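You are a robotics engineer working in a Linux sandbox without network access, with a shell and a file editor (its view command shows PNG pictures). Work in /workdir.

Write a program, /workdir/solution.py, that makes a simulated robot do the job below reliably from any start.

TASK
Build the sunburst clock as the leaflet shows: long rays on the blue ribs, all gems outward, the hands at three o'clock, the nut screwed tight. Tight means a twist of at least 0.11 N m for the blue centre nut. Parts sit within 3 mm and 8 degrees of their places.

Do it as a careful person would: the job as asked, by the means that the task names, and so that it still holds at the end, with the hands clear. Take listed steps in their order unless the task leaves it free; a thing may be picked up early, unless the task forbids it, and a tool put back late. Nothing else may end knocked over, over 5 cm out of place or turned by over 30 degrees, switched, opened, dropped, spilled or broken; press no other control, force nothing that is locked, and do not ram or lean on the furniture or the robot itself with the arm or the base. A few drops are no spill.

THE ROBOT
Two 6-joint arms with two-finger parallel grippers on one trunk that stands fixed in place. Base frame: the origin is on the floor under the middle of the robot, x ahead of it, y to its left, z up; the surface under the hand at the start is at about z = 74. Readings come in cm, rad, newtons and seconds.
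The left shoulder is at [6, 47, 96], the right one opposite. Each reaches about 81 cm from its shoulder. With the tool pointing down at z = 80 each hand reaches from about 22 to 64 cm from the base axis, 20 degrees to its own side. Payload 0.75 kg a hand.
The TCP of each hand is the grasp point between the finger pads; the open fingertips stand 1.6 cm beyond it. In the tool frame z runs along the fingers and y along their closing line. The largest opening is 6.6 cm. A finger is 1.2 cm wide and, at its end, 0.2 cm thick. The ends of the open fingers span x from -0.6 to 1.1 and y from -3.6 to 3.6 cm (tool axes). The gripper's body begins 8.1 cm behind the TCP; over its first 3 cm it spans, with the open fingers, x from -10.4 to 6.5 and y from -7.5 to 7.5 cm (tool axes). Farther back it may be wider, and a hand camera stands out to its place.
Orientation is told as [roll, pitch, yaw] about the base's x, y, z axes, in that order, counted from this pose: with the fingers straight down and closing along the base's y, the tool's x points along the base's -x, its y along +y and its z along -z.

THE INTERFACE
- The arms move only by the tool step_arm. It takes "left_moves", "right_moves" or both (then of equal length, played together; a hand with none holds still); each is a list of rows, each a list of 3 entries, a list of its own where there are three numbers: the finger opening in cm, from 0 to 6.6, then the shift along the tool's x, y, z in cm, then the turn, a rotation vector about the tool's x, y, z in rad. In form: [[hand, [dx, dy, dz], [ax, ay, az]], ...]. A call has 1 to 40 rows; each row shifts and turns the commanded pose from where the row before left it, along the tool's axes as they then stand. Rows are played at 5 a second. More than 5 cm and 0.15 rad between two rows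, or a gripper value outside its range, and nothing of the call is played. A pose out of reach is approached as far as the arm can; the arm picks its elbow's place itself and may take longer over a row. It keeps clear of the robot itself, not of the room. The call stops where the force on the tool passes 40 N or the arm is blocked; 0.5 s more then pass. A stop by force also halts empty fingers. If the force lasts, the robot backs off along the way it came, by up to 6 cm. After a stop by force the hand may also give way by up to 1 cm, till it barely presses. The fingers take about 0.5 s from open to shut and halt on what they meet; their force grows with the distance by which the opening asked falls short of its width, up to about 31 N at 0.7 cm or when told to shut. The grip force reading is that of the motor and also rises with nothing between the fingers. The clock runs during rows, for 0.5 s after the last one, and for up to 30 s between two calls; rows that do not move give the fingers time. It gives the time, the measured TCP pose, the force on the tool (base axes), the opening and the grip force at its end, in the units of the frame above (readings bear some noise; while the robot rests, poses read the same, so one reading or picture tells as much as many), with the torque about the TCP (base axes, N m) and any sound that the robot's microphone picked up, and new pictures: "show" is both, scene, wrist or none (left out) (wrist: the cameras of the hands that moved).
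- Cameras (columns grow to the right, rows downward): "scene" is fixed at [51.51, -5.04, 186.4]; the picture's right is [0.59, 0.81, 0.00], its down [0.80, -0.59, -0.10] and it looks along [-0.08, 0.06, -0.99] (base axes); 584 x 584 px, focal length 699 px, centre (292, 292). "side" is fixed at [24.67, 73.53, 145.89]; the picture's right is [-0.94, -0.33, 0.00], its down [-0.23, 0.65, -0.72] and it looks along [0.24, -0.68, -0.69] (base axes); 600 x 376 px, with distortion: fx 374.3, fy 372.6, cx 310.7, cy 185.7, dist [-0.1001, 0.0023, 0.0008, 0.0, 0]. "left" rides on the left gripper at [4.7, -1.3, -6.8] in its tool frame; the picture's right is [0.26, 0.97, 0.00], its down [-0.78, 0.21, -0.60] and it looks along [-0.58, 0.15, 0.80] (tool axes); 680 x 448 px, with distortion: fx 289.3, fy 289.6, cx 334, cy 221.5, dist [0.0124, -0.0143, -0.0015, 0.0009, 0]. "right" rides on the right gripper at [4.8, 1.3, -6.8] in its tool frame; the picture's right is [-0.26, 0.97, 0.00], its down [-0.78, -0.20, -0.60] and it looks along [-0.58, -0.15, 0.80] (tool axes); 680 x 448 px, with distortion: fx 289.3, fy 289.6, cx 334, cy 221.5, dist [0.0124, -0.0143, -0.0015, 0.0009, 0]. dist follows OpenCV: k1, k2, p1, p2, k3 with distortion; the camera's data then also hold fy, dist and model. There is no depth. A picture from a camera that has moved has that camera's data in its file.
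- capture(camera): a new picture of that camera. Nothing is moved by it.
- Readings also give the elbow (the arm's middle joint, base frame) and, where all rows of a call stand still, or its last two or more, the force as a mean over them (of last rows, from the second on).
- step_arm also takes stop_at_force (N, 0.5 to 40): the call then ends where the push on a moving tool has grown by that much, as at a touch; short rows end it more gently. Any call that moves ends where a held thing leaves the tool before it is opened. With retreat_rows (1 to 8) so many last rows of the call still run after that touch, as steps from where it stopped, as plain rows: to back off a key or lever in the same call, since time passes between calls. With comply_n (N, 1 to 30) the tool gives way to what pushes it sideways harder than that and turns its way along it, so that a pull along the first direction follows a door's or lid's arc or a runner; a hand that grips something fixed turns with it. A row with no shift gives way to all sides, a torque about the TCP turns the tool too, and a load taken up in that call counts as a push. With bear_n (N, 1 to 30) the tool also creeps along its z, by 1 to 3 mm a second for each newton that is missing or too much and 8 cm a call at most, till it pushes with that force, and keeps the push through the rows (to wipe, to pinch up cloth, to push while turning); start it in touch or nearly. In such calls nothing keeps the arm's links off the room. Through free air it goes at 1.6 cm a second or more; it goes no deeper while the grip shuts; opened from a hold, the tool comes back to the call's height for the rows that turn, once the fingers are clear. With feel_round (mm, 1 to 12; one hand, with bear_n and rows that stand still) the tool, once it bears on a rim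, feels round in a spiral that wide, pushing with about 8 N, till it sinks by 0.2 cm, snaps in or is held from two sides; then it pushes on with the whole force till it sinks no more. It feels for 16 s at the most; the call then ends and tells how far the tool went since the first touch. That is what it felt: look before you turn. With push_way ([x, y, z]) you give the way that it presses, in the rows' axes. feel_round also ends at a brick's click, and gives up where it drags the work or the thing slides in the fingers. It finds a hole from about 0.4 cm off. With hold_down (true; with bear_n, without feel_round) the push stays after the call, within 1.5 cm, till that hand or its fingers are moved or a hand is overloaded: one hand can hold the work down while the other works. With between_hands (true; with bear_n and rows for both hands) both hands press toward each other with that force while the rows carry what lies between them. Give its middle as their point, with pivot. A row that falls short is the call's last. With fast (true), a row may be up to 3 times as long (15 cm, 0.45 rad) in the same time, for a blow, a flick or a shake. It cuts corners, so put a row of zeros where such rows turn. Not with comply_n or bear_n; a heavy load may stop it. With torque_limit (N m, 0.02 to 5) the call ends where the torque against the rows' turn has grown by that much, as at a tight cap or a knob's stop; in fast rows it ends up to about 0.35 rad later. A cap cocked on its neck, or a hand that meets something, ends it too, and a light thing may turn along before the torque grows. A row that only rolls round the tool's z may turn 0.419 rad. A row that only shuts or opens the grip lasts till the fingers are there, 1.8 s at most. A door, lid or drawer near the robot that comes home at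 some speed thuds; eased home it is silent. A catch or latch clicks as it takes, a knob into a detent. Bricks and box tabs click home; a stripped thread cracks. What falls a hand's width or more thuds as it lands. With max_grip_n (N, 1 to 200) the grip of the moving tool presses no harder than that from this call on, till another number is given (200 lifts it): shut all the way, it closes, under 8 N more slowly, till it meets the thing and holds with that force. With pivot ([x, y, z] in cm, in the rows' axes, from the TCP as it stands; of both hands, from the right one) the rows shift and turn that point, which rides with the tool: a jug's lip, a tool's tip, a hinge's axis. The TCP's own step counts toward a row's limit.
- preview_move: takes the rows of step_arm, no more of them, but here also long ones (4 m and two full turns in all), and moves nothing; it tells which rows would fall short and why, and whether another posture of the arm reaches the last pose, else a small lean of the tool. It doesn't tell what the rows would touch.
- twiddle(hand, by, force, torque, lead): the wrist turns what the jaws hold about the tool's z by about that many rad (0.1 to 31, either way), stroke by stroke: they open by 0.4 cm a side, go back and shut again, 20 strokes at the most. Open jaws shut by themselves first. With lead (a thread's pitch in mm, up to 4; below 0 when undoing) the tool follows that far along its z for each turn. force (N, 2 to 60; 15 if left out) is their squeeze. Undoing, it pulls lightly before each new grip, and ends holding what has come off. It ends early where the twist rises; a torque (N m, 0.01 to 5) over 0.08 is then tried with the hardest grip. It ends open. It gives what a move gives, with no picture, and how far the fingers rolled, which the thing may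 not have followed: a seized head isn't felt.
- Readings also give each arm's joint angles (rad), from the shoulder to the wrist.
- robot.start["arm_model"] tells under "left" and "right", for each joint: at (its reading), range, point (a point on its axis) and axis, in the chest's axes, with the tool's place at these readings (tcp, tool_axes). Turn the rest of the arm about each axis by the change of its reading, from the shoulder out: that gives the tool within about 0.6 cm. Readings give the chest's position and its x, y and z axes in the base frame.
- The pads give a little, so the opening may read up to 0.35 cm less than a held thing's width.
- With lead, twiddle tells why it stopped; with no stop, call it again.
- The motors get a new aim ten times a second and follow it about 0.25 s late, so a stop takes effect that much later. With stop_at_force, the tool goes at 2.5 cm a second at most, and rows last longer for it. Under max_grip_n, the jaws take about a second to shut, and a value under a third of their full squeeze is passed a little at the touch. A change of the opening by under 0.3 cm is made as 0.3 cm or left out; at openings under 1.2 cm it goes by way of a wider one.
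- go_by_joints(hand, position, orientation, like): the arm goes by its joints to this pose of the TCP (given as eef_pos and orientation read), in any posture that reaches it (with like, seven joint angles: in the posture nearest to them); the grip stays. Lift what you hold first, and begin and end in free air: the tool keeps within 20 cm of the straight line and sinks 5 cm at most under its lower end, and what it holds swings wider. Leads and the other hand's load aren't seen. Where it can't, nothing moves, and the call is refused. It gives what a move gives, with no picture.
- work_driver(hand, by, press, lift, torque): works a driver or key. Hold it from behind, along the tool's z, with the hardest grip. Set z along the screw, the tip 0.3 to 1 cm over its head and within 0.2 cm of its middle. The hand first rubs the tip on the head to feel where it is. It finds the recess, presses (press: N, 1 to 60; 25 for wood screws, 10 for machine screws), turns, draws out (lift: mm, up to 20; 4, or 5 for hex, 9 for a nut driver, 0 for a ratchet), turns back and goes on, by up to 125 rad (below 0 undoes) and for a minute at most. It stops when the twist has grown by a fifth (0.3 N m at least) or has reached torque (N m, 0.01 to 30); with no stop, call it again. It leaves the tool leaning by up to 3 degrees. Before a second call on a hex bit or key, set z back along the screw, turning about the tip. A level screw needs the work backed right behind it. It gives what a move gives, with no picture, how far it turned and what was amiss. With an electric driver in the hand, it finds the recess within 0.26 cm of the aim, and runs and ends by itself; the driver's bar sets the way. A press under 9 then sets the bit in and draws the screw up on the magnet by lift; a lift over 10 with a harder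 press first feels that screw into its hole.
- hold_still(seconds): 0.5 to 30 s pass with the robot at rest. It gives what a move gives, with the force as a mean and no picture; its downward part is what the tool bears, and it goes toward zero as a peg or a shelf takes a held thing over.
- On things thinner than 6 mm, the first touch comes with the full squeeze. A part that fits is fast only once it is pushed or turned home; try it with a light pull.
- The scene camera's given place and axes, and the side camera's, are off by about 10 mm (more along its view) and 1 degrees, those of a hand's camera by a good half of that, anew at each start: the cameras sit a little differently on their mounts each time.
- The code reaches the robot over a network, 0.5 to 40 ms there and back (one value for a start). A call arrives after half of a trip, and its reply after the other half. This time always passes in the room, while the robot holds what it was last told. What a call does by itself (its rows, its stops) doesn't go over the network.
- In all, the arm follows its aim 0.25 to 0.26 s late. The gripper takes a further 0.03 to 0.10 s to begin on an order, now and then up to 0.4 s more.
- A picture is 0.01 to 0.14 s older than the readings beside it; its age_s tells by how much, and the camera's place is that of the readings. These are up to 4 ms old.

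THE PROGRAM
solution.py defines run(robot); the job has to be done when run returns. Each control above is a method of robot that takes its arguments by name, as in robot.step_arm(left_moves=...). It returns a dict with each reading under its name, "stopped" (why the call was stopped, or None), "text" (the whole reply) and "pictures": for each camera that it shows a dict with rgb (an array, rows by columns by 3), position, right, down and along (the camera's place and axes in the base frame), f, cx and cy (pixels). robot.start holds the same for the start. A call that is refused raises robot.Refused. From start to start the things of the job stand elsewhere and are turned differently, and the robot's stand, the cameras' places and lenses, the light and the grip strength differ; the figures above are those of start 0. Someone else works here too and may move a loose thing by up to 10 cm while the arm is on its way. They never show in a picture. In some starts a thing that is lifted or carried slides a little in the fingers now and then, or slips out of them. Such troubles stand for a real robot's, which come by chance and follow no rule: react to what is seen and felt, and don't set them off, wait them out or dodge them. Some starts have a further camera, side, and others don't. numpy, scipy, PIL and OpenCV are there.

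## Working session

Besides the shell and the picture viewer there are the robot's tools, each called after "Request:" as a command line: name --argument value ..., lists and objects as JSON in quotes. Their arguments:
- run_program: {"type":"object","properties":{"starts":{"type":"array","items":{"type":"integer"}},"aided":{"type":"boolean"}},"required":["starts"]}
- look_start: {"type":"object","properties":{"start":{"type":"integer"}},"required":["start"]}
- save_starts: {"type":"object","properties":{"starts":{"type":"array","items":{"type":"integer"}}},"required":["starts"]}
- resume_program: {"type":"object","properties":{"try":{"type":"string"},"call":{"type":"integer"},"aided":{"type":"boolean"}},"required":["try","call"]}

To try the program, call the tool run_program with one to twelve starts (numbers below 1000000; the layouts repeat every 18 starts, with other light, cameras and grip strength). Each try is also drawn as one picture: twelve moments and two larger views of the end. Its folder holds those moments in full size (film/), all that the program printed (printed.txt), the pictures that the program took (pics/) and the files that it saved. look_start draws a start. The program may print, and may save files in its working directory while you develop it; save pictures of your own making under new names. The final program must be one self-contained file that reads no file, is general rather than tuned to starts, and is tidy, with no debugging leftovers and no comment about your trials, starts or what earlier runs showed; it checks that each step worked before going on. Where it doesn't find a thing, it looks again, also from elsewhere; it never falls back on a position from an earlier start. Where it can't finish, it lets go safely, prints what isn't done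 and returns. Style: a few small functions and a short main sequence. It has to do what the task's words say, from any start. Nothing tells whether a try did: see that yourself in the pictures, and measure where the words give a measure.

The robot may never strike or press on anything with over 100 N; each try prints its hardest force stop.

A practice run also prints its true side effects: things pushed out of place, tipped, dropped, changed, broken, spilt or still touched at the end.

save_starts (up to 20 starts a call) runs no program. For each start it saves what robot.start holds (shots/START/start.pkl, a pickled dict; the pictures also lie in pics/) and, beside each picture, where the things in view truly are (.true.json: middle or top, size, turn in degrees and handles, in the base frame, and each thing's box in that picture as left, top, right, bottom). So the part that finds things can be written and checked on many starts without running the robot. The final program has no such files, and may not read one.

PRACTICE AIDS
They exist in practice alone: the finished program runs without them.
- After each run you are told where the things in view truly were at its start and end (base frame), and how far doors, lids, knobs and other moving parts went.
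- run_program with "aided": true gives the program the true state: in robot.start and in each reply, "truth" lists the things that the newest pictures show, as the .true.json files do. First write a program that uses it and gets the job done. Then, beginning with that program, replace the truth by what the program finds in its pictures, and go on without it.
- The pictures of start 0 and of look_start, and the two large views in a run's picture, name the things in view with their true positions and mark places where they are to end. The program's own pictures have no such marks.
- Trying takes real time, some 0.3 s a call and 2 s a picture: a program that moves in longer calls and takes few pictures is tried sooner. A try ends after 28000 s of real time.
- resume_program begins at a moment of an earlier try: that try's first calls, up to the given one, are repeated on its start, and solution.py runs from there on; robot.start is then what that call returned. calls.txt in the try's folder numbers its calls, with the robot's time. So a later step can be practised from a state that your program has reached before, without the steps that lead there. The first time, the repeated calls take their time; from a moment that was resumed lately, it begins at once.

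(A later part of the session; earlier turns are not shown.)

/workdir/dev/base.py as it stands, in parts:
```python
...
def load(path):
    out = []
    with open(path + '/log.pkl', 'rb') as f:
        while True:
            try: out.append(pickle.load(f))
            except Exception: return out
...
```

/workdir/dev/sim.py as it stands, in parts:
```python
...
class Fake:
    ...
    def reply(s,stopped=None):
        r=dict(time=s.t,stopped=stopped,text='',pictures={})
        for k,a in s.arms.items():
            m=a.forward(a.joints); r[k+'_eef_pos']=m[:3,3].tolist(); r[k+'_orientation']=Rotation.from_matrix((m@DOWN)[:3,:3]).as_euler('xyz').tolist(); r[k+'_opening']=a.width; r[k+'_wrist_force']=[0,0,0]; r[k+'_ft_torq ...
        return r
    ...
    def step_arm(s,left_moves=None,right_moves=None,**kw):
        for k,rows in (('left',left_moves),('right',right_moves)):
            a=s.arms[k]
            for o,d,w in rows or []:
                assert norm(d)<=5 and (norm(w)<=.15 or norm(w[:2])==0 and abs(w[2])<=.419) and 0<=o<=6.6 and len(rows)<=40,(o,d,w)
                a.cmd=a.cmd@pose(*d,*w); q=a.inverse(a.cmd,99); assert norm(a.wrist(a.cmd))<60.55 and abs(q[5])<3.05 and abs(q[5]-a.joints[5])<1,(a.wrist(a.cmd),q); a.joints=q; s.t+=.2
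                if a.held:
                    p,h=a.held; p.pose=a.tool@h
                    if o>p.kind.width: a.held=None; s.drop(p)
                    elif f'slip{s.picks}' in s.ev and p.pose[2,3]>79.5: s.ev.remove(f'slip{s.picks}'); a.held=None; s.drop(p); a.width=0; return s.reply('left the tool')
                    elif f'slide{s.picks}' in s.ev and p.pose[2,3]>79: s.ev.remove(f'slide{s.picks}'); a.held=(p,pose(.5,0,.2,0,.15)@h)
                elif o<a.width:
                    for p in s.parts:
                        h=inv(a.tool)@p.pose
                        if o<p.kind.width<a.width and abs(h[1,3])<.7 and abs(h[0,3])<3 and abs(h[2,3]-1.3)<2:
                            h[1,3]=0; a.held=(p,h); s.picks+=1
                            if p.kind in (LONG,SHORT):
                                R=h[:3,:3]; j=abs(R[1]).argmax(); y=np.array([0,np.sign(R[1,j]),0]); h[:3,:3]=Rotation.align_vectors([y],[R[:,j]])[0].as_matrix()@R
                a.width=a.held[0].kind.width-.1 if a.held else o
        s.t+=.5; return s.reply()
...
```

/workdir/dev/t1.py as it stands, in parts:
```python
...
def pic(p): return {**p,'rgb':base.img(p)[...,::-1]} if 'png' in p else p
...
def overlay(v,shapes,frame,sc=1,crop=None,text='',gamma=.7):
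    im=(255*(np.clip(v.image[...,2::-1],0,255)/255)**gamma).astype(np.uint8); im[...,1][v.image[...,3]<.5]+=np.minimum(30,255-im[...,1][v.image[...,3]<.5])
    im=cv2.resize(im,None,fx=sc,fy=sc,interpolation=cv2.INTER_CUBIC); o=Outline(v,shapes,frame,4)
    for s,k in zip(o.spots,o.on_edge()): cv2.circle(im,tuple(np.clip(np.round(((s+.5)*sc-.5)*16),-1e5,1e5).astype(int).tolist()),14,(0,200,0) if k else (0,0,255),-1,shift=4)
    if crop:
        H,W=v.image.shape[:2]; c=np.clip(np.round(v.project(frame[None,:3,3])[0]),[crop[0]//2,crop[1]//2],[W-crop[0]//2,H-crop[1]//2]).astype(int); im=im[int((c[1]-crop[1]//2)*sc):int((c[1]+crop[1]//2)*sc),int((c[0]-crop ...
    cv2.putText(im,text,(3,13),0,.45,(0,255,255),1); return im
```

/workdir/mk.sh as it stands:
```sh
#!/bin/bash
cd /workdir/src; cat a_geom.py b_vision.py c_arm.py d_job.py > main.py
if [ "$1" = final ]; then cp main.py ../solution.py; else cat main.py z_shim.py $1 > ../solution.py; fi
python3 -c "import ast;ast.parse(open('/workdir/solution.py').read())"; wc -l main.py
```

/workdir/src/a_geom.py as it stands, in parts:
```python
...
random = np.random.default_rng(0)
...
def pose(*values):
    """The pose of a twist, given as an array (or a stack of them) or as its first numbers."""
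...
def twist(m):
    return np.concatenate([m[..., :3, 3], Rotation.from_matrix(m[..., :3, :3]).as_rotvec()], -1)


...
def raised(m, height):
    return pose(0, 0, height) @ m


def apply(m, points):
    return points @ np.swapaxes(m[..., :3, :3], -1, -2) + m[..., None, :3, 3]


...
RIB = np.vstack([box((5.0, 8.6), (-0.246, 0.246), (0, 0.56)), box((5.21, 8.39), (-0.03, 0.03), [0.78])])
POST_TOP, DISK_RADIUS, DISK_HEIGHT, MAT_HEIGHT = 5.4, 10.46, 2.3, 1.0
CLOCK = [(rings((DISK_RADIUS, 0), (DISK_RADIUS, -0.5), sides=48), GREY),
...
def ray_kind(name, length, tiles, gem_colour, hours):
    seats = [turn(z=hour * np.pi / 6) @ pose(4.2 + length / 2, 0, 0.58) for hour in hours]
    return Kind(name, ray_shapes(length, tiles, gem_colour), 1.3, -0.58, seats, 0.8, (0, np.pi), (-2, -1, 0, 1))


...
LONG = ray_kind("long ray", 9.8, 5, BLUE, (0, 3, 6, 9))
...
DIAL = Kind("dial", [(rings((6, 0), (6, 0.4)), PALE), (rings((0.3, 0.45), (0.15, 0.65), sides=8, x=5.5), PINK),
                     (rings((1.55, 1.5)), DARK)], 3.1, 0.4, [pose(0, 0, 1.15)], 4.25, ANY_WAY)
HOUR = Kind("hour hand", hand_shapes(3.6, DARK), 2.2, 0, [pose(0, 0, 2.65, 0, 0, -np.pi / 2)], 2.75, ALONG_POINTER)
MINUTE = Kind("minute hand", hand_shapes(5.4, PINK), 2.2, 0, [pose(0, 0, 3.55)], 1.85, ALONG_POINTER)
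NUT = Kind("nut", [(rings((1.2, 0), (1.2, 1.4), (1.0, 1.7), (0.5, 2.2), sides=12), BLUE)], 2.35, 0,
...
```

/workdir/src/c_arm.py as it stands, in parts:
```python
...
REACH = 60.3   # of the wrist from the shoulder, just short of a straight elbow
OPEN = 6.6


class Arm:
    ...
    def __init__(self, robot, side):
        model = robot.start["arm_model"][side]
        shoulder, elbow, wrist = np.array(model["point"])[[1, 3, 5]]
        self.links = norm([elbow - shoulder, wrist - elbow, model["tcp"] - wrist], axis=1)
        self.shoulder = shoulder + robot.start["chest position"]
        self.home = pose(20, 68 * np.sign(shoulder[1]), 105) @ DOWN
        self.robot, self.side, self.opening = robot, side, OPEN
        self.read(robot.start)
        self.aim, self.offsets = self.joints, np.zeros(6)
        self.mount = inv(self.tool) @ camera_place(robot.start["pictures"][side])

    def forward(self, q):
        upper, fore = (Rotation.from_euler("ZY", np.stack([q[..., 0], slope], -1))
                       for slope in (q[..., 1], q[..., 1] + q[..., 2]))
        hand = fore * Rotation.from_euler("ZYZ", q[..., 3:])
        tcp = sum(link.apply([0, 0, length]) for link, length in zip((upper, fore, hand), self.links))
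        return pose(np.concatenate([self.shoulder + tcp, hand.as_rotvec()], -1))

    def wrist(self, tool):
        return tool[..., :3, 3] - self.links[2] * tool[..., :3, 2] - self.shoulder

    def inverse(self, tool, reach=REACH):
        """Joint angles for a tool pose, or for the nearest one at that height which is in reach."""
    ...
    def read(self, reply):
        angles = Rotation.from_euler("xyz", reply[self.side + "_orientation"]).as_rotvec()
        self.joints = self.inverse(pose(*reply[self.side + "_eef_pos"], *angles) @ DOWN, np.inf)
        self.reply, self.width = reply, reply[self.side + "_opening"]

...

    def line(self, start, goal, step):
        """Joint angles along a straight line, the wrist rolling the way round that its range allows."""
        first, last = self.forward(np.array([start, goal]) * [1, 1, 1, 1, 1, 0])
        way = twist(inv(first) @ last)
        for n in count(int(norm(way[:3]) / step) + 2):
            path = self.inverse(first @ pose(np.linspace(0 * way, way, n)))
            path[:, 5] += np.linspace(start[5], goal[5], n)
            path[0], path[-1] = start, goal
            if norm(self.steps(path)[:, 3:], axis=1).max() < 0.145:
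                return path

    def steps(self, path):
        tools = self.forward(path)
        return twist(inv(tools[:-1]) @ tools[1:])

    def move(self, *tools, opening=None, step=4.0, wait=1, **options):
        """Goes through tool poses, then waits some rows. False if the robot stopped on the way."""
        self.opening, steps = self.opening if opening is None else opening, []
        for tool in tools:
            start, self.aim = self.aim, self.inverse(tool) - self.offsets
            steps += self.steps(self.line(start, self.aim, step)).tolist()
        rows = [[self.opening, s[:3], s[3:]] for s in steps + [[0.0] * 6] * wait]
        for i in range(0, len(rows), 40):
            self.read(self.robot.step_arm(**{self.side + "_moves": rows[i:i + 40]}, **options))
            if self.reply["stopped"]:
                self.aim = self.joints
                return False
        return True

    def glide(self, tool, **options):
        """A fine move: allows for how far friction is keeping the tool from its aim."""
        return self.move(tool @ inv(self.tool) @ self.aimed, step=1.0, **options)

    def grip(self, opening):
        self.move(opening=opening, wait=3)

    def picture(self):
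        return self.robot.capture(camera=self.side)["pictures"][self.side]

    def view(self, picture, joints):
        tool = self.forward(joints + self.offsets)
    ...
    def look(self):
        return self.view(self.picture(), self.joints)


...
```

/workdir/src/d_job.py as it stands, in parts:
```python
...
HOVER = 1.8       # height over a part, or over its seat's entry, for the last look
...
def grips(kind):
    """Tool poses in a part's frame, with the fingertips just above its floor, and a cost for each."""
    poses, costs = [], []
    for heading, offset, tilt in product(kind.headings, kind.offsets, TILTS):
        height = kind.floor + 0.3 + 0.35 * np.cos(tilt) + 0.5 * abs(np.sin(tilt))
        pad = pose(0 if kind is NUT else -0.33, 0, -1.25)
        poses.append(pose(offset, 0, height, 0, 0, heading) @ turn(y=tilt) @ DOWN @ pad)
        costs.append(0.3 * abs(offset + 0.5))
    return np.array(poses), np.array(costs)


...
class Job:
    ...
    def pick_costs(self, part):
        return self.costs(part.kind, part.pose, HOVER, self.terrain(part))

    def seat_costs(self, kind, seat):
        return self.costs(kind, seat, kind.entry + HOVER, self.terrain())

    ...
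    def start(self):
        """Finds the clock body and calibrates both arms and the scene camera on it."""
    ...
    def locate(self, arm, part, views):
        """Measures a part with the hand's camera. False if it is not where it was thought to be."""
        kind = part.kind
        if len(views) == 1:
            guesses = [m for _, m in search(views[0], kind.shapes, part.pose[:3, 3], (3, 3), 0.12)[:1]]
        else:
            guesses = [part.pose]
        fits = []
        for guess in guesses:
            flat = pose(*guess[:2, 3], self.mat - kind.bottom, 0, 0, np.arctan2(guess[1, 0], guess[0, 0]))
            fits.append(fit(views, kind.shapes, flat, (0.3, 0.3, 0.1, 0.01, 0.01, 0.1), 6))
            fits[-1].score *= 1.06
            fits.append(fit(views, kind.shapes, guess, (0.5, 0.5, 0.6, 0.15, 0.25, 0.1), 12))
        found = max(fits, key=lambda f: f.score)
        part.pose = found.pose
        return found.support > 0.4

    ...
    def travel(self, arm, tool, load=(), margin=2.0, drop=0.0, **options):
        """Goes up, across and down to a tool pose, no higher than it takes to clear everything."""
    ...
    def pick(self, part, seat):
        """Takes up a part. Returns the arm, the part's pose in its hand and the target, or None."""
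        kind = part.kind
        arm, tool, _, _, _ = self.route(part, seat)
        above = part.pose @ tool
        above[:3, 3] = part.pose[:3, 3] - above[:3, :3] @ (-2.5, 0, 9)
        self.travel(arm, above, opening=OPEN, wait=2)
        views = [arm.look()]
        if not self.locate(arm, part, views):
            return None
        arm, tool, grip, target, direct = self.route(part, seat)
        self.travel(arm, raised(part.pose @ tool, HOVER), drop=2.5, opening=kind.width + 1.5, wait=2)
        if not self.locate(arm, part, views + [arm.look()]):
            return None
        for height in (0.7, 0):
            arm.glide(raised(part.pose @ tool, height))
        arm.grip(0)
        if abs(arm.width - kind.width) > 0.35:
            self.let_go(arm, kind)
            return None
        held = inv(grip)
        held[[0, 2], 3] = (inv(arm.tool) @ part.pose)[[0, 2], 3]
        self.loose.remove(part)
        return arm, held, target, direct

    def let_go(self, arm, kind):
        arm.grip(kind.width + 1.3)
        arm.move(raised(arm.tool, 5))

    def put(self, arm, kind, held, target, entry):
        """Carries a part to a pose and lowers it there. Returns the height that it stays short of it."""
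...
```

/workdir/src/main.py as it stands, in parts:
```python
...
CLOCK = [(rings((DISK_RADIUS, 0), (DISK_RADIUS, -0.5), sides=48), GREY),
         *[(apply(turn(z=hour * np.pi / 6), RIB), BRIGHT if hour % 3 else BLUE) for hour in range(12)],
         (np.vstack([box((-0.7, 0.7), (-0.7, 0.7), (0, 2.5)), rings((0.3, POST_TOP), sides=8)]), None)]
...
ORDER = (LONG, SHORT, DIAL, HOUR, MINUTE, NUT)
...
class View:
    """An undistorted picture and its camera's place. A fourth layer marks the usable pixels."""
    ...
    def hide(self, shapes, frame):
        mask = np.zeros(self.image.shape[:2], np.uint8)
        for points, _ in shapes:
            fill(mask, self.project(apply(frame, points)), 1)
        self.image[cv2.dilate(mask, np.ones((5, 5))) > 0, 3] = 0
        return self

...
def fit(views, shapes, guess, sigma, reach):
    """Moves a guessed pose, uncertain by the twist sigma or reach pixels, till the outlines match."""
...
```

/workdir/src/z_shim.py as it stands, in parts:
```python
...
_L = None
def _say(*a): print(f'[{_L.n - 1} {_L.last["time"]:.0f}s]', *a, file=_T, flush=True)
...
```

```bash
cd /workdir/runs/009_start17 && grep -n "route dial" trace.txt | head -1 | cut -d: -f1 | xargs -I{} sed -n '{},$p' trace.txt | grep -v route | sed 's/  */ /g; s/\[ /[/g' | cut -c1-150; grep -c . ../009_start0/trace.txt;  sed -n '32,60p' ../009_start0/trace.txt | sed 's/  */ /g; s/\[ /[/g' | cut -c1-330 | grep -v glide
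```

```text
[229 357s] fit locate dial 1 sup 0.69 sc 322 at [53.62 -24.33 75.19] moved [0.55 0.3 0.32 -0.19 0.37 4.74]
[229 357s] fit locate dial 1 sup 0.68 sc 350 at [53.61 -24.33 75.24] moved [0.55 0.29 0.37 0.31 0.19 -0.35]
[231 360s] fit locate dial 2 sup 0.74 sc 587 at [53.6 -24.32 75.24] moved [0. -0.01 0.37 0.41 0.2 2.23]
[231 360s] fit locate dial 2 sup 0.74 sc 618 at [53.59 -24.32 75.26] moved [0.01 -0.02 0.01 0.34 0.2 -1.4 ]
[232 361s] glide right [53.53 -23.87 78.25] err mm [0.32 0.74 -0.36] deg [0.23 -0.02 0.04] lag [0.68 5.29 5.25] F [2.4, 0.4, 1.2]
[233 362s] glide right [53.53 -23.87 77.55] err mm [0.15 0. -0.18] deg [0.09 0.06 0.1 ] lag [0.83 5.32 5.05] F [2.4, 1.4, 1.4]
[234 364s] grip 0 3.05 [53.51 -23.93 77.48]
[236 368s] fit put dial 1 sup 0.59 sc 181 at [43.94 -0.96 85.1 ] moved [-0.01 -0.04 0.04 0.69 -0.21 0.73]
[237 370s] glide right [43.49 -1.18 85.77] err mm [-0.24 -2.05 -3.3 ] deg [-0.17 0.29 0.4 ] lag [0.91 -0.74 3.55] F [-5.4, -7.9, -0.9]
[238 371s] glide right [43.49 -1.18 85.12] err mm [-0.23 -1.73 -0.6 ] deg [-0.35 0.61 -0.05] lag [0.66 -2.49 2.96] F [-8.3, -10.4, 0.0]
[239 372s] glide right [43.49 -1.18 84.32] err mm [1.66 2.59 3.25] deg [0.4 -0.13 -0.16] lag [2.29 0.08 6.2 ] F [-0.7, -2.8, 1.7]
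[240 373s] glide right [43.49 -1.18 83.52] err mm [0.22 1.54 0.46] deg [0.25 -0.57 0.17] lag [2.53 1.67 6.65] F [2.7, 2.8, 2.1]
[241 374s] glide right [43.49 -1.18 82.72] err mm [-1.84 0.19 2.7 ] deg [0.13 -0.05 0.15] lag [0.76 1.88 9.32] F [-0.6, 0.4, 4.0]
[242 375s] glide right [43.49 -1.18 81.92] err mm [1.04 2.22 10.06] deg [0.78 -0.6 0.08] lag [1.81 4.13 19.38] F [-7.1, -9.7, 11.7]
[242 375s] put dial 2.405751990243175
[243 376s] grip 4.4 4.4 [43.61 -0.83 82.76]
[245 377s] fit fit_next dial 1 sup 0.52 sc 157 at [43.84 -1.04 78.5 ] moved [0.02 0.01 0.18 0.05 -0.41 0.8 ]
[247 386s] fit locate hour hand 1 sup 0.83 sc 78 at [51.53 -44.11 74.88] moved [0.05 -0.05 0. -0. 0.05 1.08]
[247 386s] fit locate hour hand 1 sup 0.74 sc 81 at [51.56 -44.01 75.18] moved [-0.04 -0. 0.31 -1.45 -0.43 1.15]
[249 388s] fit locate hour hand 2 sup 0.68 sc 185 at [51.53 -44.06 74.92] moved [-0.05 0.01 0.05 0.1 -0.18 0.49]
[249 388s] fit locate hour hand 2 sup 0.73 sc 189 at [51.53 -44.04 75.02] moved [-0.07 0.01 0.15 -2.27 -1.75 0.63]
[250 389s] glide right [51.5 -44.51 77.53] err mm [-0.5 2.48 -0.02] deg [0.21 0.49 0.48] lag [1.89 3.88 1.23] F [-1.4, 0.1, 3.0]
[251 390s] glide right [51.5 -44.51 76.83] err mm [1.83 0.88 0.29] deg [0.08 -0.3 0.12] lag [3.74 4.75 1.53] F [2.3, 0.1, 3.2]
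[252 391s] grip 0 2.04 [51.65 -44.43 76.84]
[254 396s] fit put hour hand 1 sup 0.49 sc 88 at [43.63 -0.86 85.46] moved [0.09 -0.07 0.19 -0.37 -0.18 -0.06]
[255 397s] glide right [43.79 -1.32 85.3 ] err mm [0.7 -0.29 -1.13] deg [-0.19 -0.21 0.03] lag [-0.53 2.41 7.84] F [0.7, 1.5, 2.6]
[256 398s] glide right [43.79 -1.32 84.65] err mm [0.77 -0.89 -0.33] deg [-0.19 -0.22 0.08] lag [0.26 1.5 7.51] F [1.7, 2.8, 1.4]
[257 399s] glide right [43.79 -1.32 83.82] err mm [-0.53 0.45 -0.59] deg [0.04 0.25 -0.05] lag [-0.24 1.92 6.93] F [2.4, 3.5, 1.4]
[258 400s] glide right [43.79 -1.32 83. ] err mm [-0.54 0.74 1.38] deg [0.2 0.2 -0.11] lag [-0.81 2.67 8.3 ] F [1.2, 2.4, 2.9]
[259 400s] glide right [43.79 -1.32 82.17] err mm [0.75 0.14 -0.4 ] deg [0.07 0.22 -0.29] lag [-0.09 2.83 7.9 ] F [0.3, 0.7, 4.0]
[260 401s] glide right [43.79 -1.32 81.35] err mm [1.43 0.67 7.27] deg [0.57 -0.46 0.1 ] lag [1.3 3.51 15.16] F [1.9, 2.6, 13.5]
[260 401s] put hour hand 0.5268867237729324
[261 403s] grip 3.5 3.53 [43.86 -1.42 81.27]
[263 404s] fit fit_next hour hand 1 sup 0.67 sc 122 at [43.95 -1. 80.23] moved [-0.06 0.13 0.4 -0.33 -0.2 0.02]
[265 407s] fit locate minute hand 1 sup 0.90 sc 138 at [42.36 -38.21 74.87] moved [0.03 -0.03 0. -0.05 -0.06 -0.08]
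[265 407s] fit locate minute hand 1 sup 0.90 sc 138 at [42.35 -38.17 75.01] moved [0.02 0.01 0.14 2.4 0.88 -0.31]
[267 409s] fit locate minute hand 2 sup 0.90 sc 331 at [42.43 -38.19 75. ] moved [0.08 0.02 0.13 0.17 0.02 -0.16]
[267 409s] fit locate minute hand 2 sup 0.92 sc 337 at [42.48 -38.17 75.14] moved [0.12 0.04 0.26 0.22 0.23 -0.15]
[268 410s] glide right [42.04 -38.42 77.61] err mm [0.41 0.63 2.26] deg [0.37 -0.09 0.26] lag [2.46 6.14 2.26] F [1.5, 1.3, 3.3]
[269 411s] glide right [42.04 -38.42 76.91] err mm [-1.62 -1.77 -0.79] deg [-0.25 0.52 -0.31] lag [0.87 4.37 1.43] F [0.1, -0.6, 3.6]
[270 412s] grip 0 2.04 [42.03 -38.61 76.82]
[273 423s] fit put minute hand 1 sup 0.94 sc 154 at [44.01 -0.82 85.13] moved [0.15 0.1 0.06 0.24 -0.47 -0.97]
[274 425s] glide right [43.2 -1.44 85.34] err mm [-0.6 -0.69 -0.37] deg [-0.15 -0.01 0.1 ] lag [-0.29 0.64 6.5 ] F [2.3, 3.1, 2.4]
[275 426s] glide right [43.2 -1.44 84.69] err mm [-0.15 -0.09 -0.37] deg [-0.25 0.13 0.08] lag [-0.44 0.53 6.13] F [-1.4, -2.0, 1.9]
[276 426s] glide right [43.2 -1.44 83.89] err mm [0.63 1.57 1.47] deg [0.11 -0.12 0.14] lag [0.18 2.08 7.6 ] F [0.8, 2.2, 1.8]
[277 427s] glide right [43.2 -1.44 83.09] err mm [0.23 -0.14 0.38] deg [0.22 -0.13 0.03] lag [0.44 1.96 7.98] F [2.9, 2.6, 4.1]
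[278 428s] glide right [43.2 -1.44 82.29] err mm [0.66 1.04 8.2 ] deg [0.5 -0.36 -0.09] lag [1.12 3.03 16.17] F [-1.8, -2.9, 13.7]
[278 428s] put minute hand 0.6200621444940282
[279 430s] grip 3.5 3.44 [43.15 -1.5 82.04]
[281 431s] fit fit_next minute hand 1 sup 0.94 sc 152 at [43.8 -1.08 80.65] moved [-0.02 -0.02 -0.07 -0.08 1.26 0.2 ]
[284 442s] fit locate nut 1 sup 0.79 sc 66 at [44.39 30.8 74.91] moved [-0.03 0.13 0.04 -0.04 -0.02 0.08]
[284 442s] fit locate nut 1 sup 0.88 sc 68 at [44.23 30.88 75.12] moved [-0.16 0.25 0.25 2.05 0.37 1.2 ]
[286 444s] fit locate nut 2 sup 0.52 sc 155 at [44.31 30.86 75. ] moved [-0.06 0.08 0.12 0.08 -0.05 2.37]
[286 444s] fit locate nut 2 sup 0.96 sc 178 at [44.04 30.96 75.36] moved [-0.29 0.24 0.45 1.7 2.2 2.24]
[287 445s] glide left [43.9 31.04 78.04] err mm [-3.08 0.26 -1.27] deg [0.08 0.06 0.02] lag [-1.61 0.23 0.25] F [-5.0, 2.2, 2.4]
[288 446s] glide left [43.9 31.04 77.34] err mm [-2.07 -0.22 0.65] deg [0.28 0.41 0.02] lag [-3.68 0.01 0.9 ] F [-5.0, 2.2, 1.5]
[289 447s] grip 0 2.24 [43.86 31. 77.39]
[290 450s] !! step_arm stopped in row 12 (left hand): the held thing left the tool; the commanded pose is now the measured one ['stopped in row 12 (le
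[290 450s] put nut None
324
[32 55s] fit calibrate clock 1 sup 0.77 sc 853 at [43.58 -1.28 77.19] moved [-0.01 0.01 0.07 -0.53 -0.17 -0.08]
[32 55s] adjust [43.59 -1.29 77.09 0. 0. -0.09] [2.14 1.01 0.42 0.72 0.81 0.86 0.69 1.33 0.95 0.58 0.8 1.71 0.92 1.66 2.16 2.84 1.15 0.75] (array([-0.2 , -0.04, 0.24, 1.2 , -0.2 , 2.77]), array([4.42, -1.62, -7.65])) (array([0.4 , -0.01, -0.04, -0.37, -0.84, 2.27]), array([5.35, 0.77, -6.87]))
[32 55s] parts nut(43.6,25.7,15) minute hand(42.1,-37.8,0) long ray(46.3,37.2,65) hour hand(47.3,-42.0,-150) dial(52.3,-26.8,5) long ray(53.8,23.7,0) long ray(53.8,28.5,0) short ray(37.6,40.7,140) short ray(28.8,-30.8,90) long ray(46.6,14.2,165) short ray(38.8,-33.5,-90) short ray(36.6,27.2,45) short ray(33.3,-23.5,-10) short ra
[32 55s] route long ray [46.34 37.21 75.37] left grip [-0.67 0. 1.32] tilt 0 to [43.6 7.81 77.67] True
[35 72s] fit locate long ray 1 sup 0.92 sc 347 at [46.17 37.29 75.36] moved [-0.06 0.02 -0.01 0.1 0.14 -0.04]
[35 72s] fit locate long ray 1 sup 0.89 sc 349 at [46.16 37.25 75.44] moved [-0.1 0.01 0.07 -0.11 2.35 0.28]
[35 72s] route long ray [46.17 37.29 75.36] left grip [-0.67 0. 1.32] tilt 0 to [43.6 7.81 77.67] True
[37 75s] fit locate long ray 2 sup 0.79 sc 835 at [46.13 37.27 75.47] moved [-0.04 0.02 0.1 -0. 0.73 0.04]
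[37 75s] fit locate long ray 2 sup 0.79 sc 870 at [46.1 37.24 75.55] moved [-0.07 0.04 0.19 2.46 2.37 0.17]
[40 78s] grip 0 1.22 [45.83 36.74 76.78]
[42 82s] fit put long ray 1 sup 0.65 sc 274 at [43.43 8.16 80.28] moved [-0. 0.04 0.04 -0.64 -0.96 0.37]
[46 85s] put long ray 0.49798189361318634
[47 87s] grip 2.6 2.61 [43.79 7.17 78.81]
[49 88s] fit fit_next long ray 1 sup 0.19 sc 104 at [43.82 7.92 77.83] moved [0.11 -0.21 0.16 1.19 7.11 -9.37]
[49 88s] route long ray [46.59 14.21 75.37] left grip [-0.67 0. 1.32] tilt 0 to [34.49 -1.27 77.67] True
[51 96s] fit locate long ray 1 sup 0.40 sc 212 at [46.5 14.17 75.41] moved [-0.16 -0. 0.04 -0.1 -0.27 0.44]
[51 96s] fit locate long ray 1 sup 0.47 sc 221 at [46.51 14.18 75.37] moved [-0.16 -0.01 0. -1.69 -2.54 0.45]
[53 103s] parts nut(43.6,25.7,15) minute hand(42.1,-37.8,0) dial(52.3,-26.8,5) hour hand(47.3,-42.0,-150) long ray(53.8,23.7,0) long ray(53.8,28.5,0) short ray(37.6,40.7,140) short ray(28.8,-30.8,90) short ray(38.8,-33.5,-90) short ray(36.6,27.2,45) long ray(46.8,14.2,165) short ray(33.3,-23.5,-10) short ray(31.3,-17.8,0) short 
[53 103s] route long ray [46.84 14.21 75.37] left grip [-0.67 0. 1.32] tilt 0 to [34.49 -1.27 77.67] True
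[55 114s] fit locate long ray 1 sup 0.31 sc 176 at [46.52 14.21 75.42] moved [-0.05 -0.01 0.04 -0.01 -0.33 0.28]
[55 114s] fit locate long ray 1 sup 0.37 sc 180 at [46.51 14.15 75.42] moved [-0.05 0.05 0.05 4.97 -2.28 0.24]
[57 121s] parts nut(43.6,25.7,15) minute hand(42.1,-37.8,0) hour hand(47.3,-42.0,-150) dial(52.3,-27.0,10) long ray(53.8,23.7,0) long ray(53.8,28.5,0) short ray(37.6,40.7,140) short ray(28.8,-30.8,90) short ray(38.8,-33.5,-90) short ray(36.6,27.2,45) long ray(46.8,14.2,165) short ray(33.3,-23.5,-10) short ray(31.3,-17.8,0) short
[57 121s] route long ray [46.84 14.21 75.37] left grip [-0.67 0. 1.32] tilt 0 to [34.49 -1.27 77.67] True
```

```bash
cd /workdir/dev && cat > fv.py <<'E'
"""python3 fv.py RUN cols scale w h sel...   sel: n (call number; best fit there) or by=name filter"""
import sys; sys.path.insert(0,'/workdir/dev')
from t1 import *
def loadall(path):
    out=[]; f=open(path,'rb')
    while True:
        try: out.append(pickle.load(f))
        except EOFError: return out
SH={k.name:k.shapes for k in globals().get('KINDS',ORDER)}; SH['clock']=CLOCK
class Run:
    def __init__(s,run):
        run=run if '/' in run else '/workdir/runs/'+run
        s.log=base.load(run); s.recs=loadall(run+'/fits.pkl'); s.fits=[r for r in s.recs if r['what']=='fit' and r['name'] in SH and r['views'][-1][0]]
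    def view(s,n,place,hidden):
        v=View(pic(s.log[n[0]]['reply']['pictures'][n[1]]),place)
        return v.hide(*hidden) if hidden else v
    def views(s,f): return [s.view(*v) for v in f['views']]
def montage(ims,cols,name='m'):
    while len(ims)%cols: ims.append(np.zeros_like(ims[0]))
    cv2.imwrite(f'/workdir/pics/{name}.png',np.vstack([np.hstack(ims[i:i+cols]) for i in range(0,len(ims),cols)]))
if __name__=='__main__':
    cols,sc,w,h=int(sys.argv[1]),float(sys.argv[2]),int(sys.argv[3]),int(sys.argv[4]); ims=[]
    for a in sys.argv[5:]:
        if '_start' in a: r=Run(a); continue
        if a.isdigit(): F=[max([f for f in r.fits if f['n']==int(a)],key=lambda f:f['score'])]
        else: F=[f for f in r.fits if all(k in f['by']+' '+f['name'] for k in a.split(','))]
        for f in F: ims.append(overlay(r.views(f)[-1],SH[f['name']],f['pose'],sc,(w,h),f"{f['n']} {f['by']} {f['support']:.2f}",gamma=1))
    montage(ims,cols)
E
python3 fv.py 4 1.3 300 300 009_start0 35 37 42 49 51 55 009_start17 75 81
```

```text
(no output)
```

View /workdir/pics/m.png

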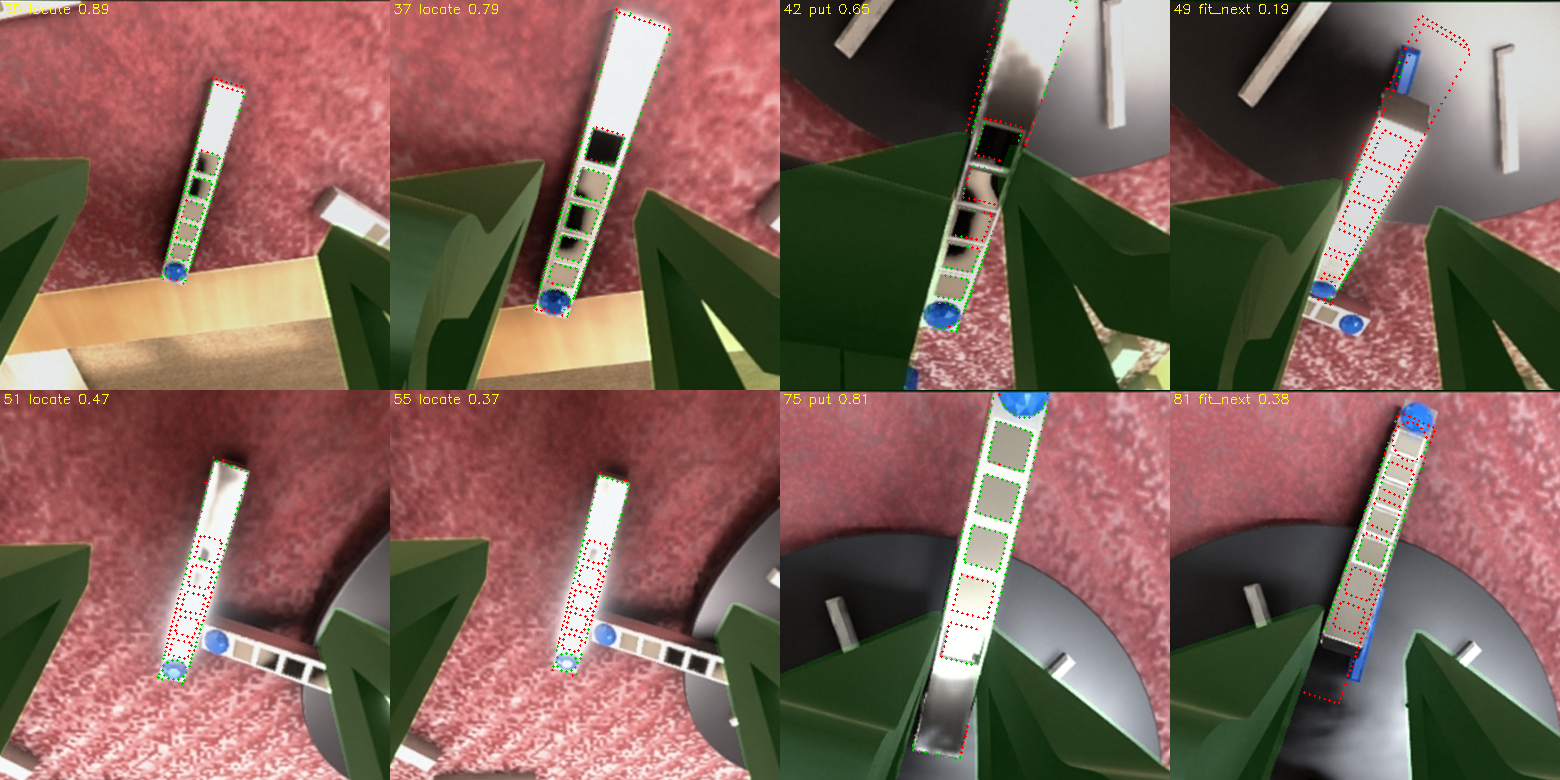

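```bash
cd /workdir/dev && python3 fv.py 6 1.5 176 176 009_start17 284 286 249 254 263 273 281 009_start0 locate,nut put,nut  && cp ../pics/m.png ../pics/m1.png; python3 fv.py 4 .6 660 440 009_start17 231 236 245 009_start0 put,dial;  python3 - <<'E'
import cv2,numpy as np
a=cv2.imread('/workdir/pics/m1.png');b=cv2.imread('/workdir/pics/m.png'); cv2.imwrite('/workdir/pics/m.png',np.vstack([a[:,:1584],b[:,:1584]]))
import base
L=base.load('/workdir/runs/009_start17'); print(L[290]['reply']['text'][:600]); print([round(L[i]['reply']['left_grip_force'],1) for i in (289,290,40,41)])
E
grep -A22 "route nut" ../runs/009_start0/trace.txt | grep -v route | sed 's/  */ /g; s/\[ /[/g' | cut -c1-150; grep " put \|put.*None" ../runs/009_start*/trace.txt | grep -v fit | awk '{printf "%s %s %.2f; ", $4,$5,$NF}'
```

```text
time: 450.5
left_eef_pos: [43.09, -1.48, 87.58]
left_orientation: [0.028, -0.206, -0.829]
left_wrist_force: [-2.0, 3.2, -0.9]
left_ft_torque: [-0.19, -0.08, -0.04]
left_opening: 0.0
left_grip_force: 25.8
left_joint angles: [0.934, 0.899, 0.0, 0.768, -0.051, 1.274, 0.117]
left_elbow: [22.2, 25.09, 110.0]
right_eef_pos: [19.24, -68.29, 104.04]
right_orientation: [0.017, 0.056, 0.03]
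right_wrist_force: [-0.4, -0.7, 0.0]
right_ft_torque: [0.0, -0.04, 0.04]
right_opening: 3.44
right_grip_force: 0.0
right_joint angles: [-0.983, -0.326, 0.0, 1.974, -0.038, 1.538, -1.012]
right_elbow: [3.79, -43.68, 1
[33.2, 25.8, 32.7, 33.0]
[306 678s] fit locate nut 1 sup 0.76 sc 74 at [43.64 25.68 74.82] moved [-0.08 -0.01 0.02 0.03 0.07 0.83]
[306 678s] fit locate nut 1 sup 1.00 sc 78 at [43.43 25.76 75.09] moved [-0.25 0.12 0.3 2.09 0.8 -0.94]
[308 680s] fit locate nut 2 sup 0.55 sc 174 at [43.51 25.72 74.98] moved [-0.11 0.07 0.19 -0.17 -0.04 -0.47]
[308 680s] fit locate nut 2 sup 0.92 sc 203 at [43.29 25.78 75.33] moved [-0.31 0.19 0.52 1.43 1.84 -0.14]
[309 681s] glide left [43.14 25.87 78.01] err mm [-2.46 1.03 -2.22] deg [0.09 -0.07 -0.09] lag [-0.66 0.15 2.46] F [-5.0, 3.2, 1.0]
[310 682s] glide left [43.14 25.87 77.31] err mm [-1.77 0.52 -0.71] deg [0.24 0.24 -0.1 ] lag [-2.43 0.67 1.75] F [-4.7, 2.7, 2.3]
[311 683s] grip 0 2.21 [43.05 25.91 77.25]
[313 686s] fit put nut 1 sup 0.97 sc 67 at [43.7 -1.35 84.54] moved [0.02 -0.03 0.04 0.09 -0.08 -0.25]
[314 687s] glide left [43.31 -1. 85.36] err mm [0.19 -0.13 0.36] deg [0.07 -0.11 -0.25] lag [1.02 -0.42 2.46] F [3.0, -3.8, 5.1]
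[315 688s] glide left [43.31 -1. 84.71] err mm [0.06 -3.26 6.07] deg [-0.56 -0.64 0.28] lag [1.08 -3.68 8.53] F [2.0, -4.2, 8.6]
[316 689s] glide left [43.31 -1. 83.98] err mm [0.51 -5.88 11.5 ] deg [-1.38 -0.97 -0.29] lag [1.67 -9.64 19.98] F [3.8, -6.1, 14.7]
[316 689s] put nut 1.6747906829556882
long ray 0.50; short ray 0.89; short ray 0.51; short ray 0.07; short ray 0.45; short ray -0.01; short ray 0.24; short ray 0.42; short ray 0.63; dial 0.22973717290483364 0.23; hour hand 0.64; minute hand 1.53; nut 1.6747906829556882 1.67; long ray 0.60; long ray 0.06; long ray 1.12; long ray 0.57; short ray 0.73; short ray 0.55; short ray -0.04; short ray 0.30; short ray -0.10; short ray 0.03; short ray 0.01; short ray 0.60; dial 2.405751990243175 2.41; hour hand 0.53; minute hand 0.62; nut None 0.00; 
```

View /workdir/pics/m.png

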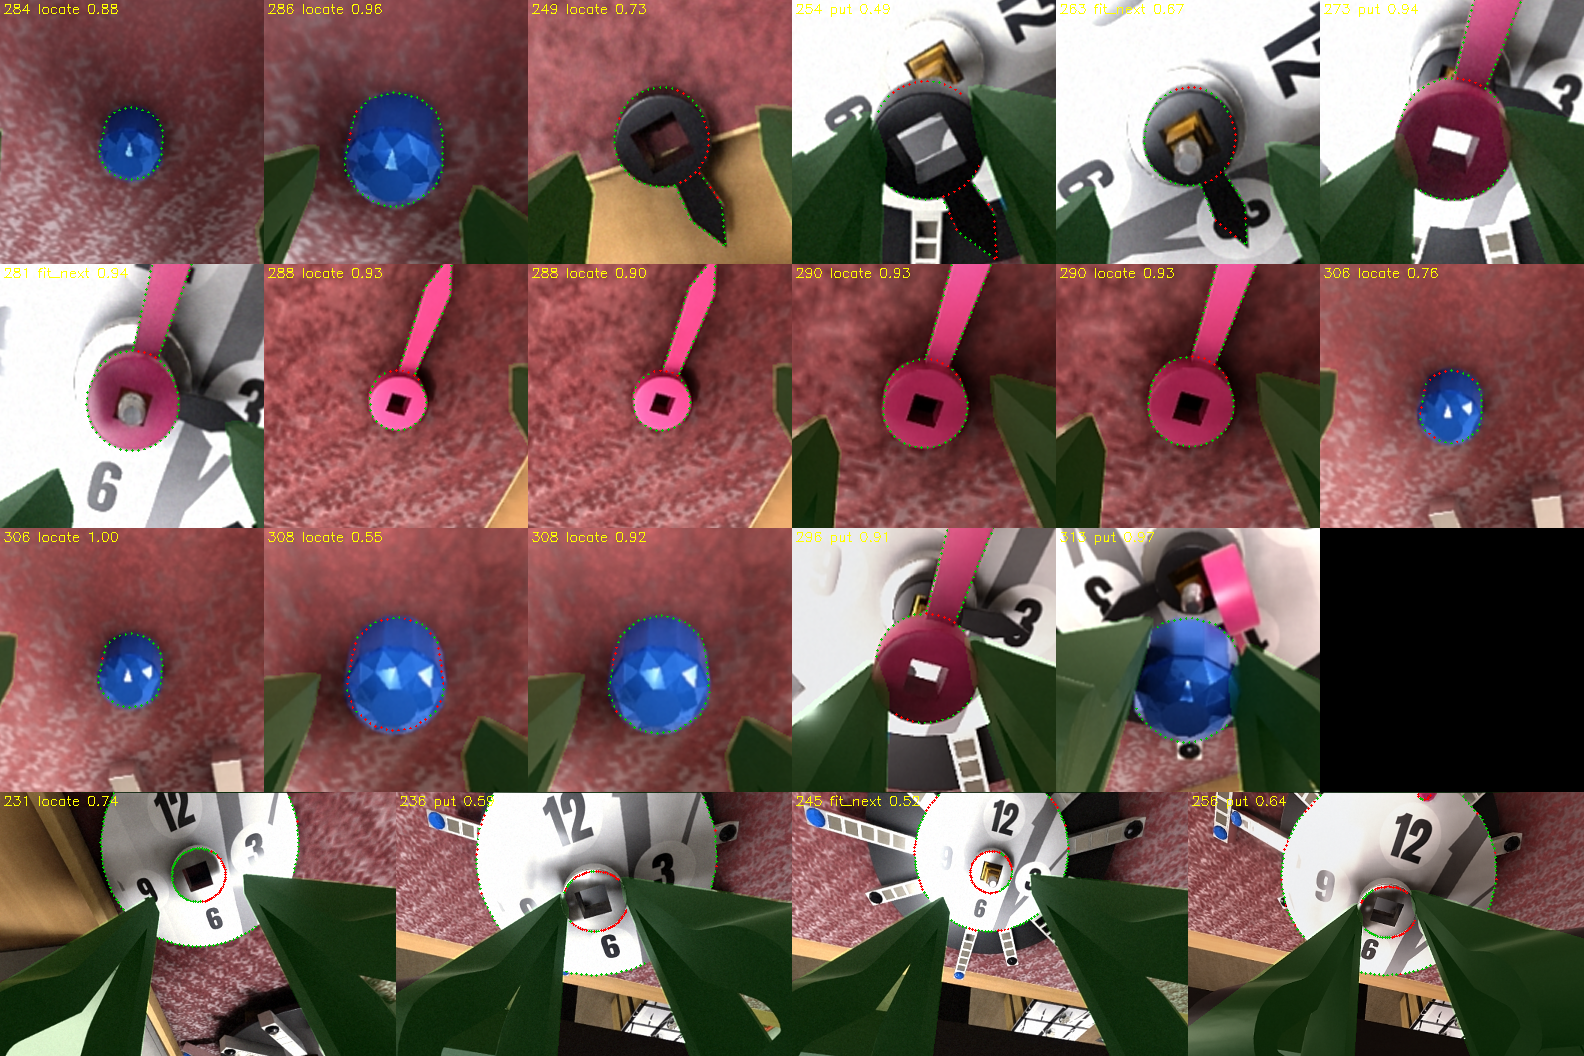

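```bash
cd /workdir && python3 - <<'E'
p='src/c_arm.py'; s=open(p).read()
a=s.index('    def line(self'); b=s.index('    def grip(self')
s=s[:a]+'''    def line(self, start, goal, step):
        """Joint angles along a straight line, the wrist rolling the way round that its range allows."""
        first, last = self.forward(np.array([start, goal]) * [1, 1, 1, 1, 1, 0])
        way = twist(inv(first) @ last)
        for n in count(int(norm(way[:3]) / step) + 2):
            path = self.inverse(first @ pose(np.linspace(0 * way, way, n)))
            path[:, 5] += np.linspace(start[5], goal[5], n)
            path[0], path[-1] = start, goal
            if norm(self.steps(path)[:, 3:], axis=1).max() < 0.135:
                return path

    def steps(self, path):
        tools = self.forward(np.array(path))
        return twist(inv(tools[:-1]) @ tools[1:])

    def move(self, *tools, opening=None, step=4.0, wait=1, **options):
        """Goes through tool poses, then waits some rows. False if the robot stopped on the way."""
        orders = [self.aim + self.lead]
        for tool in tools:
            for joints in self.line(self.aim, self.inverse(tool) - self.offsets, step)[1:]:
                lead = np.clip(self.lead + 6 * (joints - self.aim), *LEAD)
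                orders += [self.aim + lead] * bool(norm(lead - self.lead) > 0.01) + [joints + lead]
                self.aim, self.lead = joints, lead
        self.opening = self.opening if opening is None else opening
        rows = [[self.opening, s[:3], s[3:]] for s in self.steps(orders + orders[-1:] * wait).round(7).tolist()]
        return all(self.call(self.robot.step_arm, **{self.side + "_moves": rows[i:i + 40]}, **options)
                   for i in range(0, len(rows), 40))

    def call(self, control, **arguments):
        self.read(control(**arguments))
        if self.reply["stopped"]:
            self.aim, self.lead = self.joints, np.zeros(6)
        return not self.reply["stopped"]

    def settle(self, tool, within, tries=5):
        """Comes down to a pose until what friction takes off is allowed for. Returns that allowance."""
        lags = [twist(inv(self.tool) @ self.aimed)]
        for _ in range(tries):
            aim = tool @ pose(np.mean(lags[-2:], 0))
            high = self.tool[2, 3] > tool[2, 3] + 0.8
            if not self.move(*[raised(aim, 1)] * (not high), aim, step=1.0):
                break
            lags = lags[len(lags) == 1 and _ == 0:] + [twist(inv(self.tool) @ self.aimed)]
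            if norm((self.tool - tool)[:3, 3] * (1, 1, 0.3)) < within:
                break
        return pose(np.mean(lags[-2:], 0))

    def glide(self, tool, **options):
        return self.move(tool @ inv(self.tool) @ self.aimed, step=1.0, **options)

'''+s[b:]
s=s.replace("OPEN = 6.6\n","OPEN = 6.6\nLEAD = np.array([[-0.003, -0.025, 0, 0, 0, 0], [0.003, 0.004, 0, 0, 0, 0]])   # to overcome friction, either way\n")
s=s.replace("self.aim, self.offsets = self.joints, np.zeros(6)","self.aim, self.lead, self.offsets = self.joints, np.zeros(6), np.zeros(6)")
open(p,'w').write(s)
p='src/a_geom.py'; s=open(p).read()
s=s.replace("5.4, 10.46, 2.3, 1.0","5.4, 10.46, 2.1, 1.0").replace("[pose(0, 0, 1.15)], 4.25","[pose(0, 0, 1.2)], 4.2").replace("pose(0, 0, 2.65, 0, 0, -np.pi / 2)], 2.75","pose(0, 0, 2.7, 0, 0, -np.pi / 2)], 2.7").replace("[pose(0, 0, 3.55)], 1.85","[pose(0, 0, 3.6)], 1.8").replace("(-2, -1, 0, 1))","(-2.5, -1.5, -0.5, 0.5))")
open(p,'w').write(s)
p='src/d_job.py'; s=open(p).read()
s=s.replace("0.3 * abs(offset + 0.5)","0.3 * abs(offset + 1.5)").replace("found.support > 0.4","found.support > 0.25")
s=s.replace('''        for height in (0.7, 0):
            arm.glide(raised(part.pose @ tool, height))
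''','''        lag = arm.settle(raised(part.pose @ tool, 0.7), 0.15, 3)
        arm.move(part.pose @ tool @ lag)
''')
open(p,'w').write(s)
E
cat > /tmp/x_ins.py <<'E'

def _run(robot):
    job = Job(robot); job.start(); out = []; rng = np.random.default_rng(1)
    def trials(kind, hour, n, seat=None):
        seat = job.clock @ kind.seats[hour]
        part = min([p for p in job.loose if p.kind is kind], key=lambda p: (job.pick_costs(p).min(-1) + job.seat_costs(kind, seat).min(-1)).min())
        home = part.pose
        arm, held, target, direct = job.pick(part, seat); assert direct
        load = [apply(held, points) for points, _ in kind.shapes]; entry = kind.entry
        job.travel(arm, raised(target @ inv(held), entry + HOVER), load, drop=2.5, wait=2)
        for i in range(n):
            if i % 3 == 0:
                sigma = (0.3, 0.05, 0.15, 0.015, 0.06, 0.03)
                v = arm.look(); found = fit([v], kind.shapes, arm.tool @ held, sigma if len(kind.offsets) > 1 else (0.2, 0.2, 0.15, 0.03, 0.03, 0.04), 8)
                tool = target @ inv(found.pose) @ arm.tool
                d = [(0, 0), (0, .15), (0, -.15), (.15, 0), (-.15, 0), (0, .3), (0, -.3), (.3, 0), (-.3, 0)][i // 3]
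            t = pose(*(target[:3, :2] @ d)) @ tool; n0 = _L.n
            lag = arm.settle(raised(t, entry + 0.3), 0.07); e0 = inv(target)[:3, :3] @ (arm.tool - raised(tool, entry + .3))[:3, 3]; k = _L.n - n0
            m = i % 3; res = []
            if m == 2:
                arm.move(raised(t, entry) @ lag, step=.5)
                r = robot.step_arm(**{arm.side + '_moves': [[0, [0, 0, 0], [0, 0, 0]]] * 2}, bear_n=5, feel_round=4, push_way=(arm.tool[:3, :3].T @ [0, 0, -1]).tolist()); arm.read(r)
                arm.aim, arm.lead = arm.joints, np.zeros(6); res.append(arm.tool[2, 3] - t[2, 3])
            else:
                hs = np.arange(entry + .1, -.75, -.12)
                way = [pose(m * .2 * np.cos(j * 1.3) * (0 < j < len(hs) - 1), m * .2 * np.sin(j * 1.3) * (0 < j < len(hs) - 1), h) @ t @ lag for j, h in enumerate(hs)]
                arm.move(*way); res.append(arm.tool[2, 3] - t[2, 3])
            e1 = inv(target)[:3, :3] @ (arm.tool - tool)[:3, 3]
            _say('TRY', kind.name, hour, 'span %.1f' % norm(arm.wrist(t)), 'm', m, 'd', d, 'k', k, 'e0', 10 * e0, 'e1', 10 * e1, 'Fz', arm.reply[arm.side + '_wrist_force'][2])
            arm.move(raised(arm.tool, entry + HOVER + 1), raised(tool, entry + HOVER), step=1.0, wait=2)
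        job.put(arm, kind, held, part.pose, 0); job.let_go(arm, kind); job.loose.append(part)
    trials(LONG, 1, 27); trials(LONG, 3, 27); trials(MINUTE, 0, 27); trials(DIAL, 0, 15)
E
./mk.sh /tmp/x_ins.py; cd dev; python3 sim.py 17 2>&1 | tail -5; grep TRY /tmp/sim17/trace.txt | sed -n '1p;30p;60p'
```

```text
763 main.py
cpu 29 sim 1667.2000000001883 calls 832
seated 0 picks 4
[50 97s] TRY long ray 1 span 55.8 m 0 d (0, 0) k 5 e0 [-2.25  2.44 -0.  ] e1 [ 1.18 -1.16 -6.6 ] Fz 0
[278 506s] TRY long ray 3 span 59.7 m 2 d (0, 0) k 5 e0 [ 2.24 -3.32 -0.  ] e1 [-1.14  1.64  8.  ] Fz 0
[521 969s] TRY minute hand 0 span 57.5 m 2 d (0, 0.15) k 5 e0 [-2.75  3.73 -0.  ] e1 [ 1.36  0.37 18.  ] Fz 0
```

```bash
cd /workdir && sed -i 's/\[\[-0.003, -0.025, 0, 0, 0, 0\], \[0.003, 0.004/[[-0.002, -0.024, 0, 0, 0, 0], [0.002, 0.004/' src/c_arm.py && python3 - <<'E'
p='dev/sim.py'; s=open(p).read()
s=s.replace("a.joints=q; s.t+=.2","s.t+=.2\n                if norm(d)+norm(w)>0: q=a.inverse(a.cmd@pose(s.rng.normal(size=6)*([.04]*3+[.002]*3)),99); a.joints=np.clip(a.joints,q+1e-3*np.array([-3,-6,-9,-1,0,-3]),q+1e-3*np.array([3,27,-4,5,12,3]))")
open(p,'w').write(s)
E
./mk.sh /tmp/x_ins.py; cd dev; python3 sim.py 17 2>&1 | tail -5; grep TRY /tmp/sim17/trace.txt | sed -n '1,4p;30,33p;60,62p'
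```

```text
763 main.py
cpu 28 sim 1288.3000000001236 calls 643
seated 0 picks 4
[44 87s] TRY long ray 1 span 55.3 m 0 d (0, 0) k 1 e0 [ 0.02 -0.49  0.27] e1 [ 1.26  0.81 -8.07] Fz 0
[48 97s] TRY long ray 1 span 55.3 m 1 d (0, 0) k 2 e0 [ 0.23  0.38 -0.22] e1 [-0.65  0.41 -8.63] Fz 0
[53 104s] TRY long ray 1 span 55.3 m 2 d (0, 0) k 2 e0 [ 0.09 -0.13 -1.96] e1 [-0.13 -0.34  7.13] Fz 0
[58 112s] TRY long ray 1 span 55.2 m 0 d (0, 0.15) k 2 e0 [ 0.09  1.65 -0.63] e1 [ 0.51  1.63 -8.05] Fz 0
[223 407s] TRY long ray 3 span 59.7 m 2 d (0, 0) k 2 e0 [ 0.32 -0.37 -0.85] e1 [ 0.72  0.08 10.  ] Fz 0
[230 419s] TRY long ray 3 span 59.7 m 0 d (0, 0.15) k 4 e0 [ 0.17  1.3  -0.72] e1 [-1.31  0.33 -9.92] Fz 0
[237 432s] TRY long ray 3 span 59.7 m 1 d (0, 0.15) k 5 e0 [0.78 2.08 0.98] e1 [ 0.74  2.26 -7.49] Fz 0
[245 443s] TRY long ray 3 span 59.7 m 2 d (0, 0.15) k 5 e0 [-0.24  0.99 -1.28] e1 [1.3  0.91 6.81] Fz 0
[415 766s] TRY minute hand 0 span 57.4 m 2 d (0, 0.15) k 2 e0 [-0.57  1.14 -0.56] e1 [-0.43  1.33 19.12] Fz 0
[422 780s] TRY minute hand 0 span 57.1 m 0 d (0, -0.15) k 4 e0 [ 0.39 -1.1   0.81] e1 [ 0.06 -1.57 -7.57] Fz 0
[425 791s] TRY minute hand 0 span 57.1 m 1 d (0, -0.15) k 1 e0 [ 0.02 -1.39  1.38] e1 [ -1.15  -1.84 -10.06] Fz 0
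```

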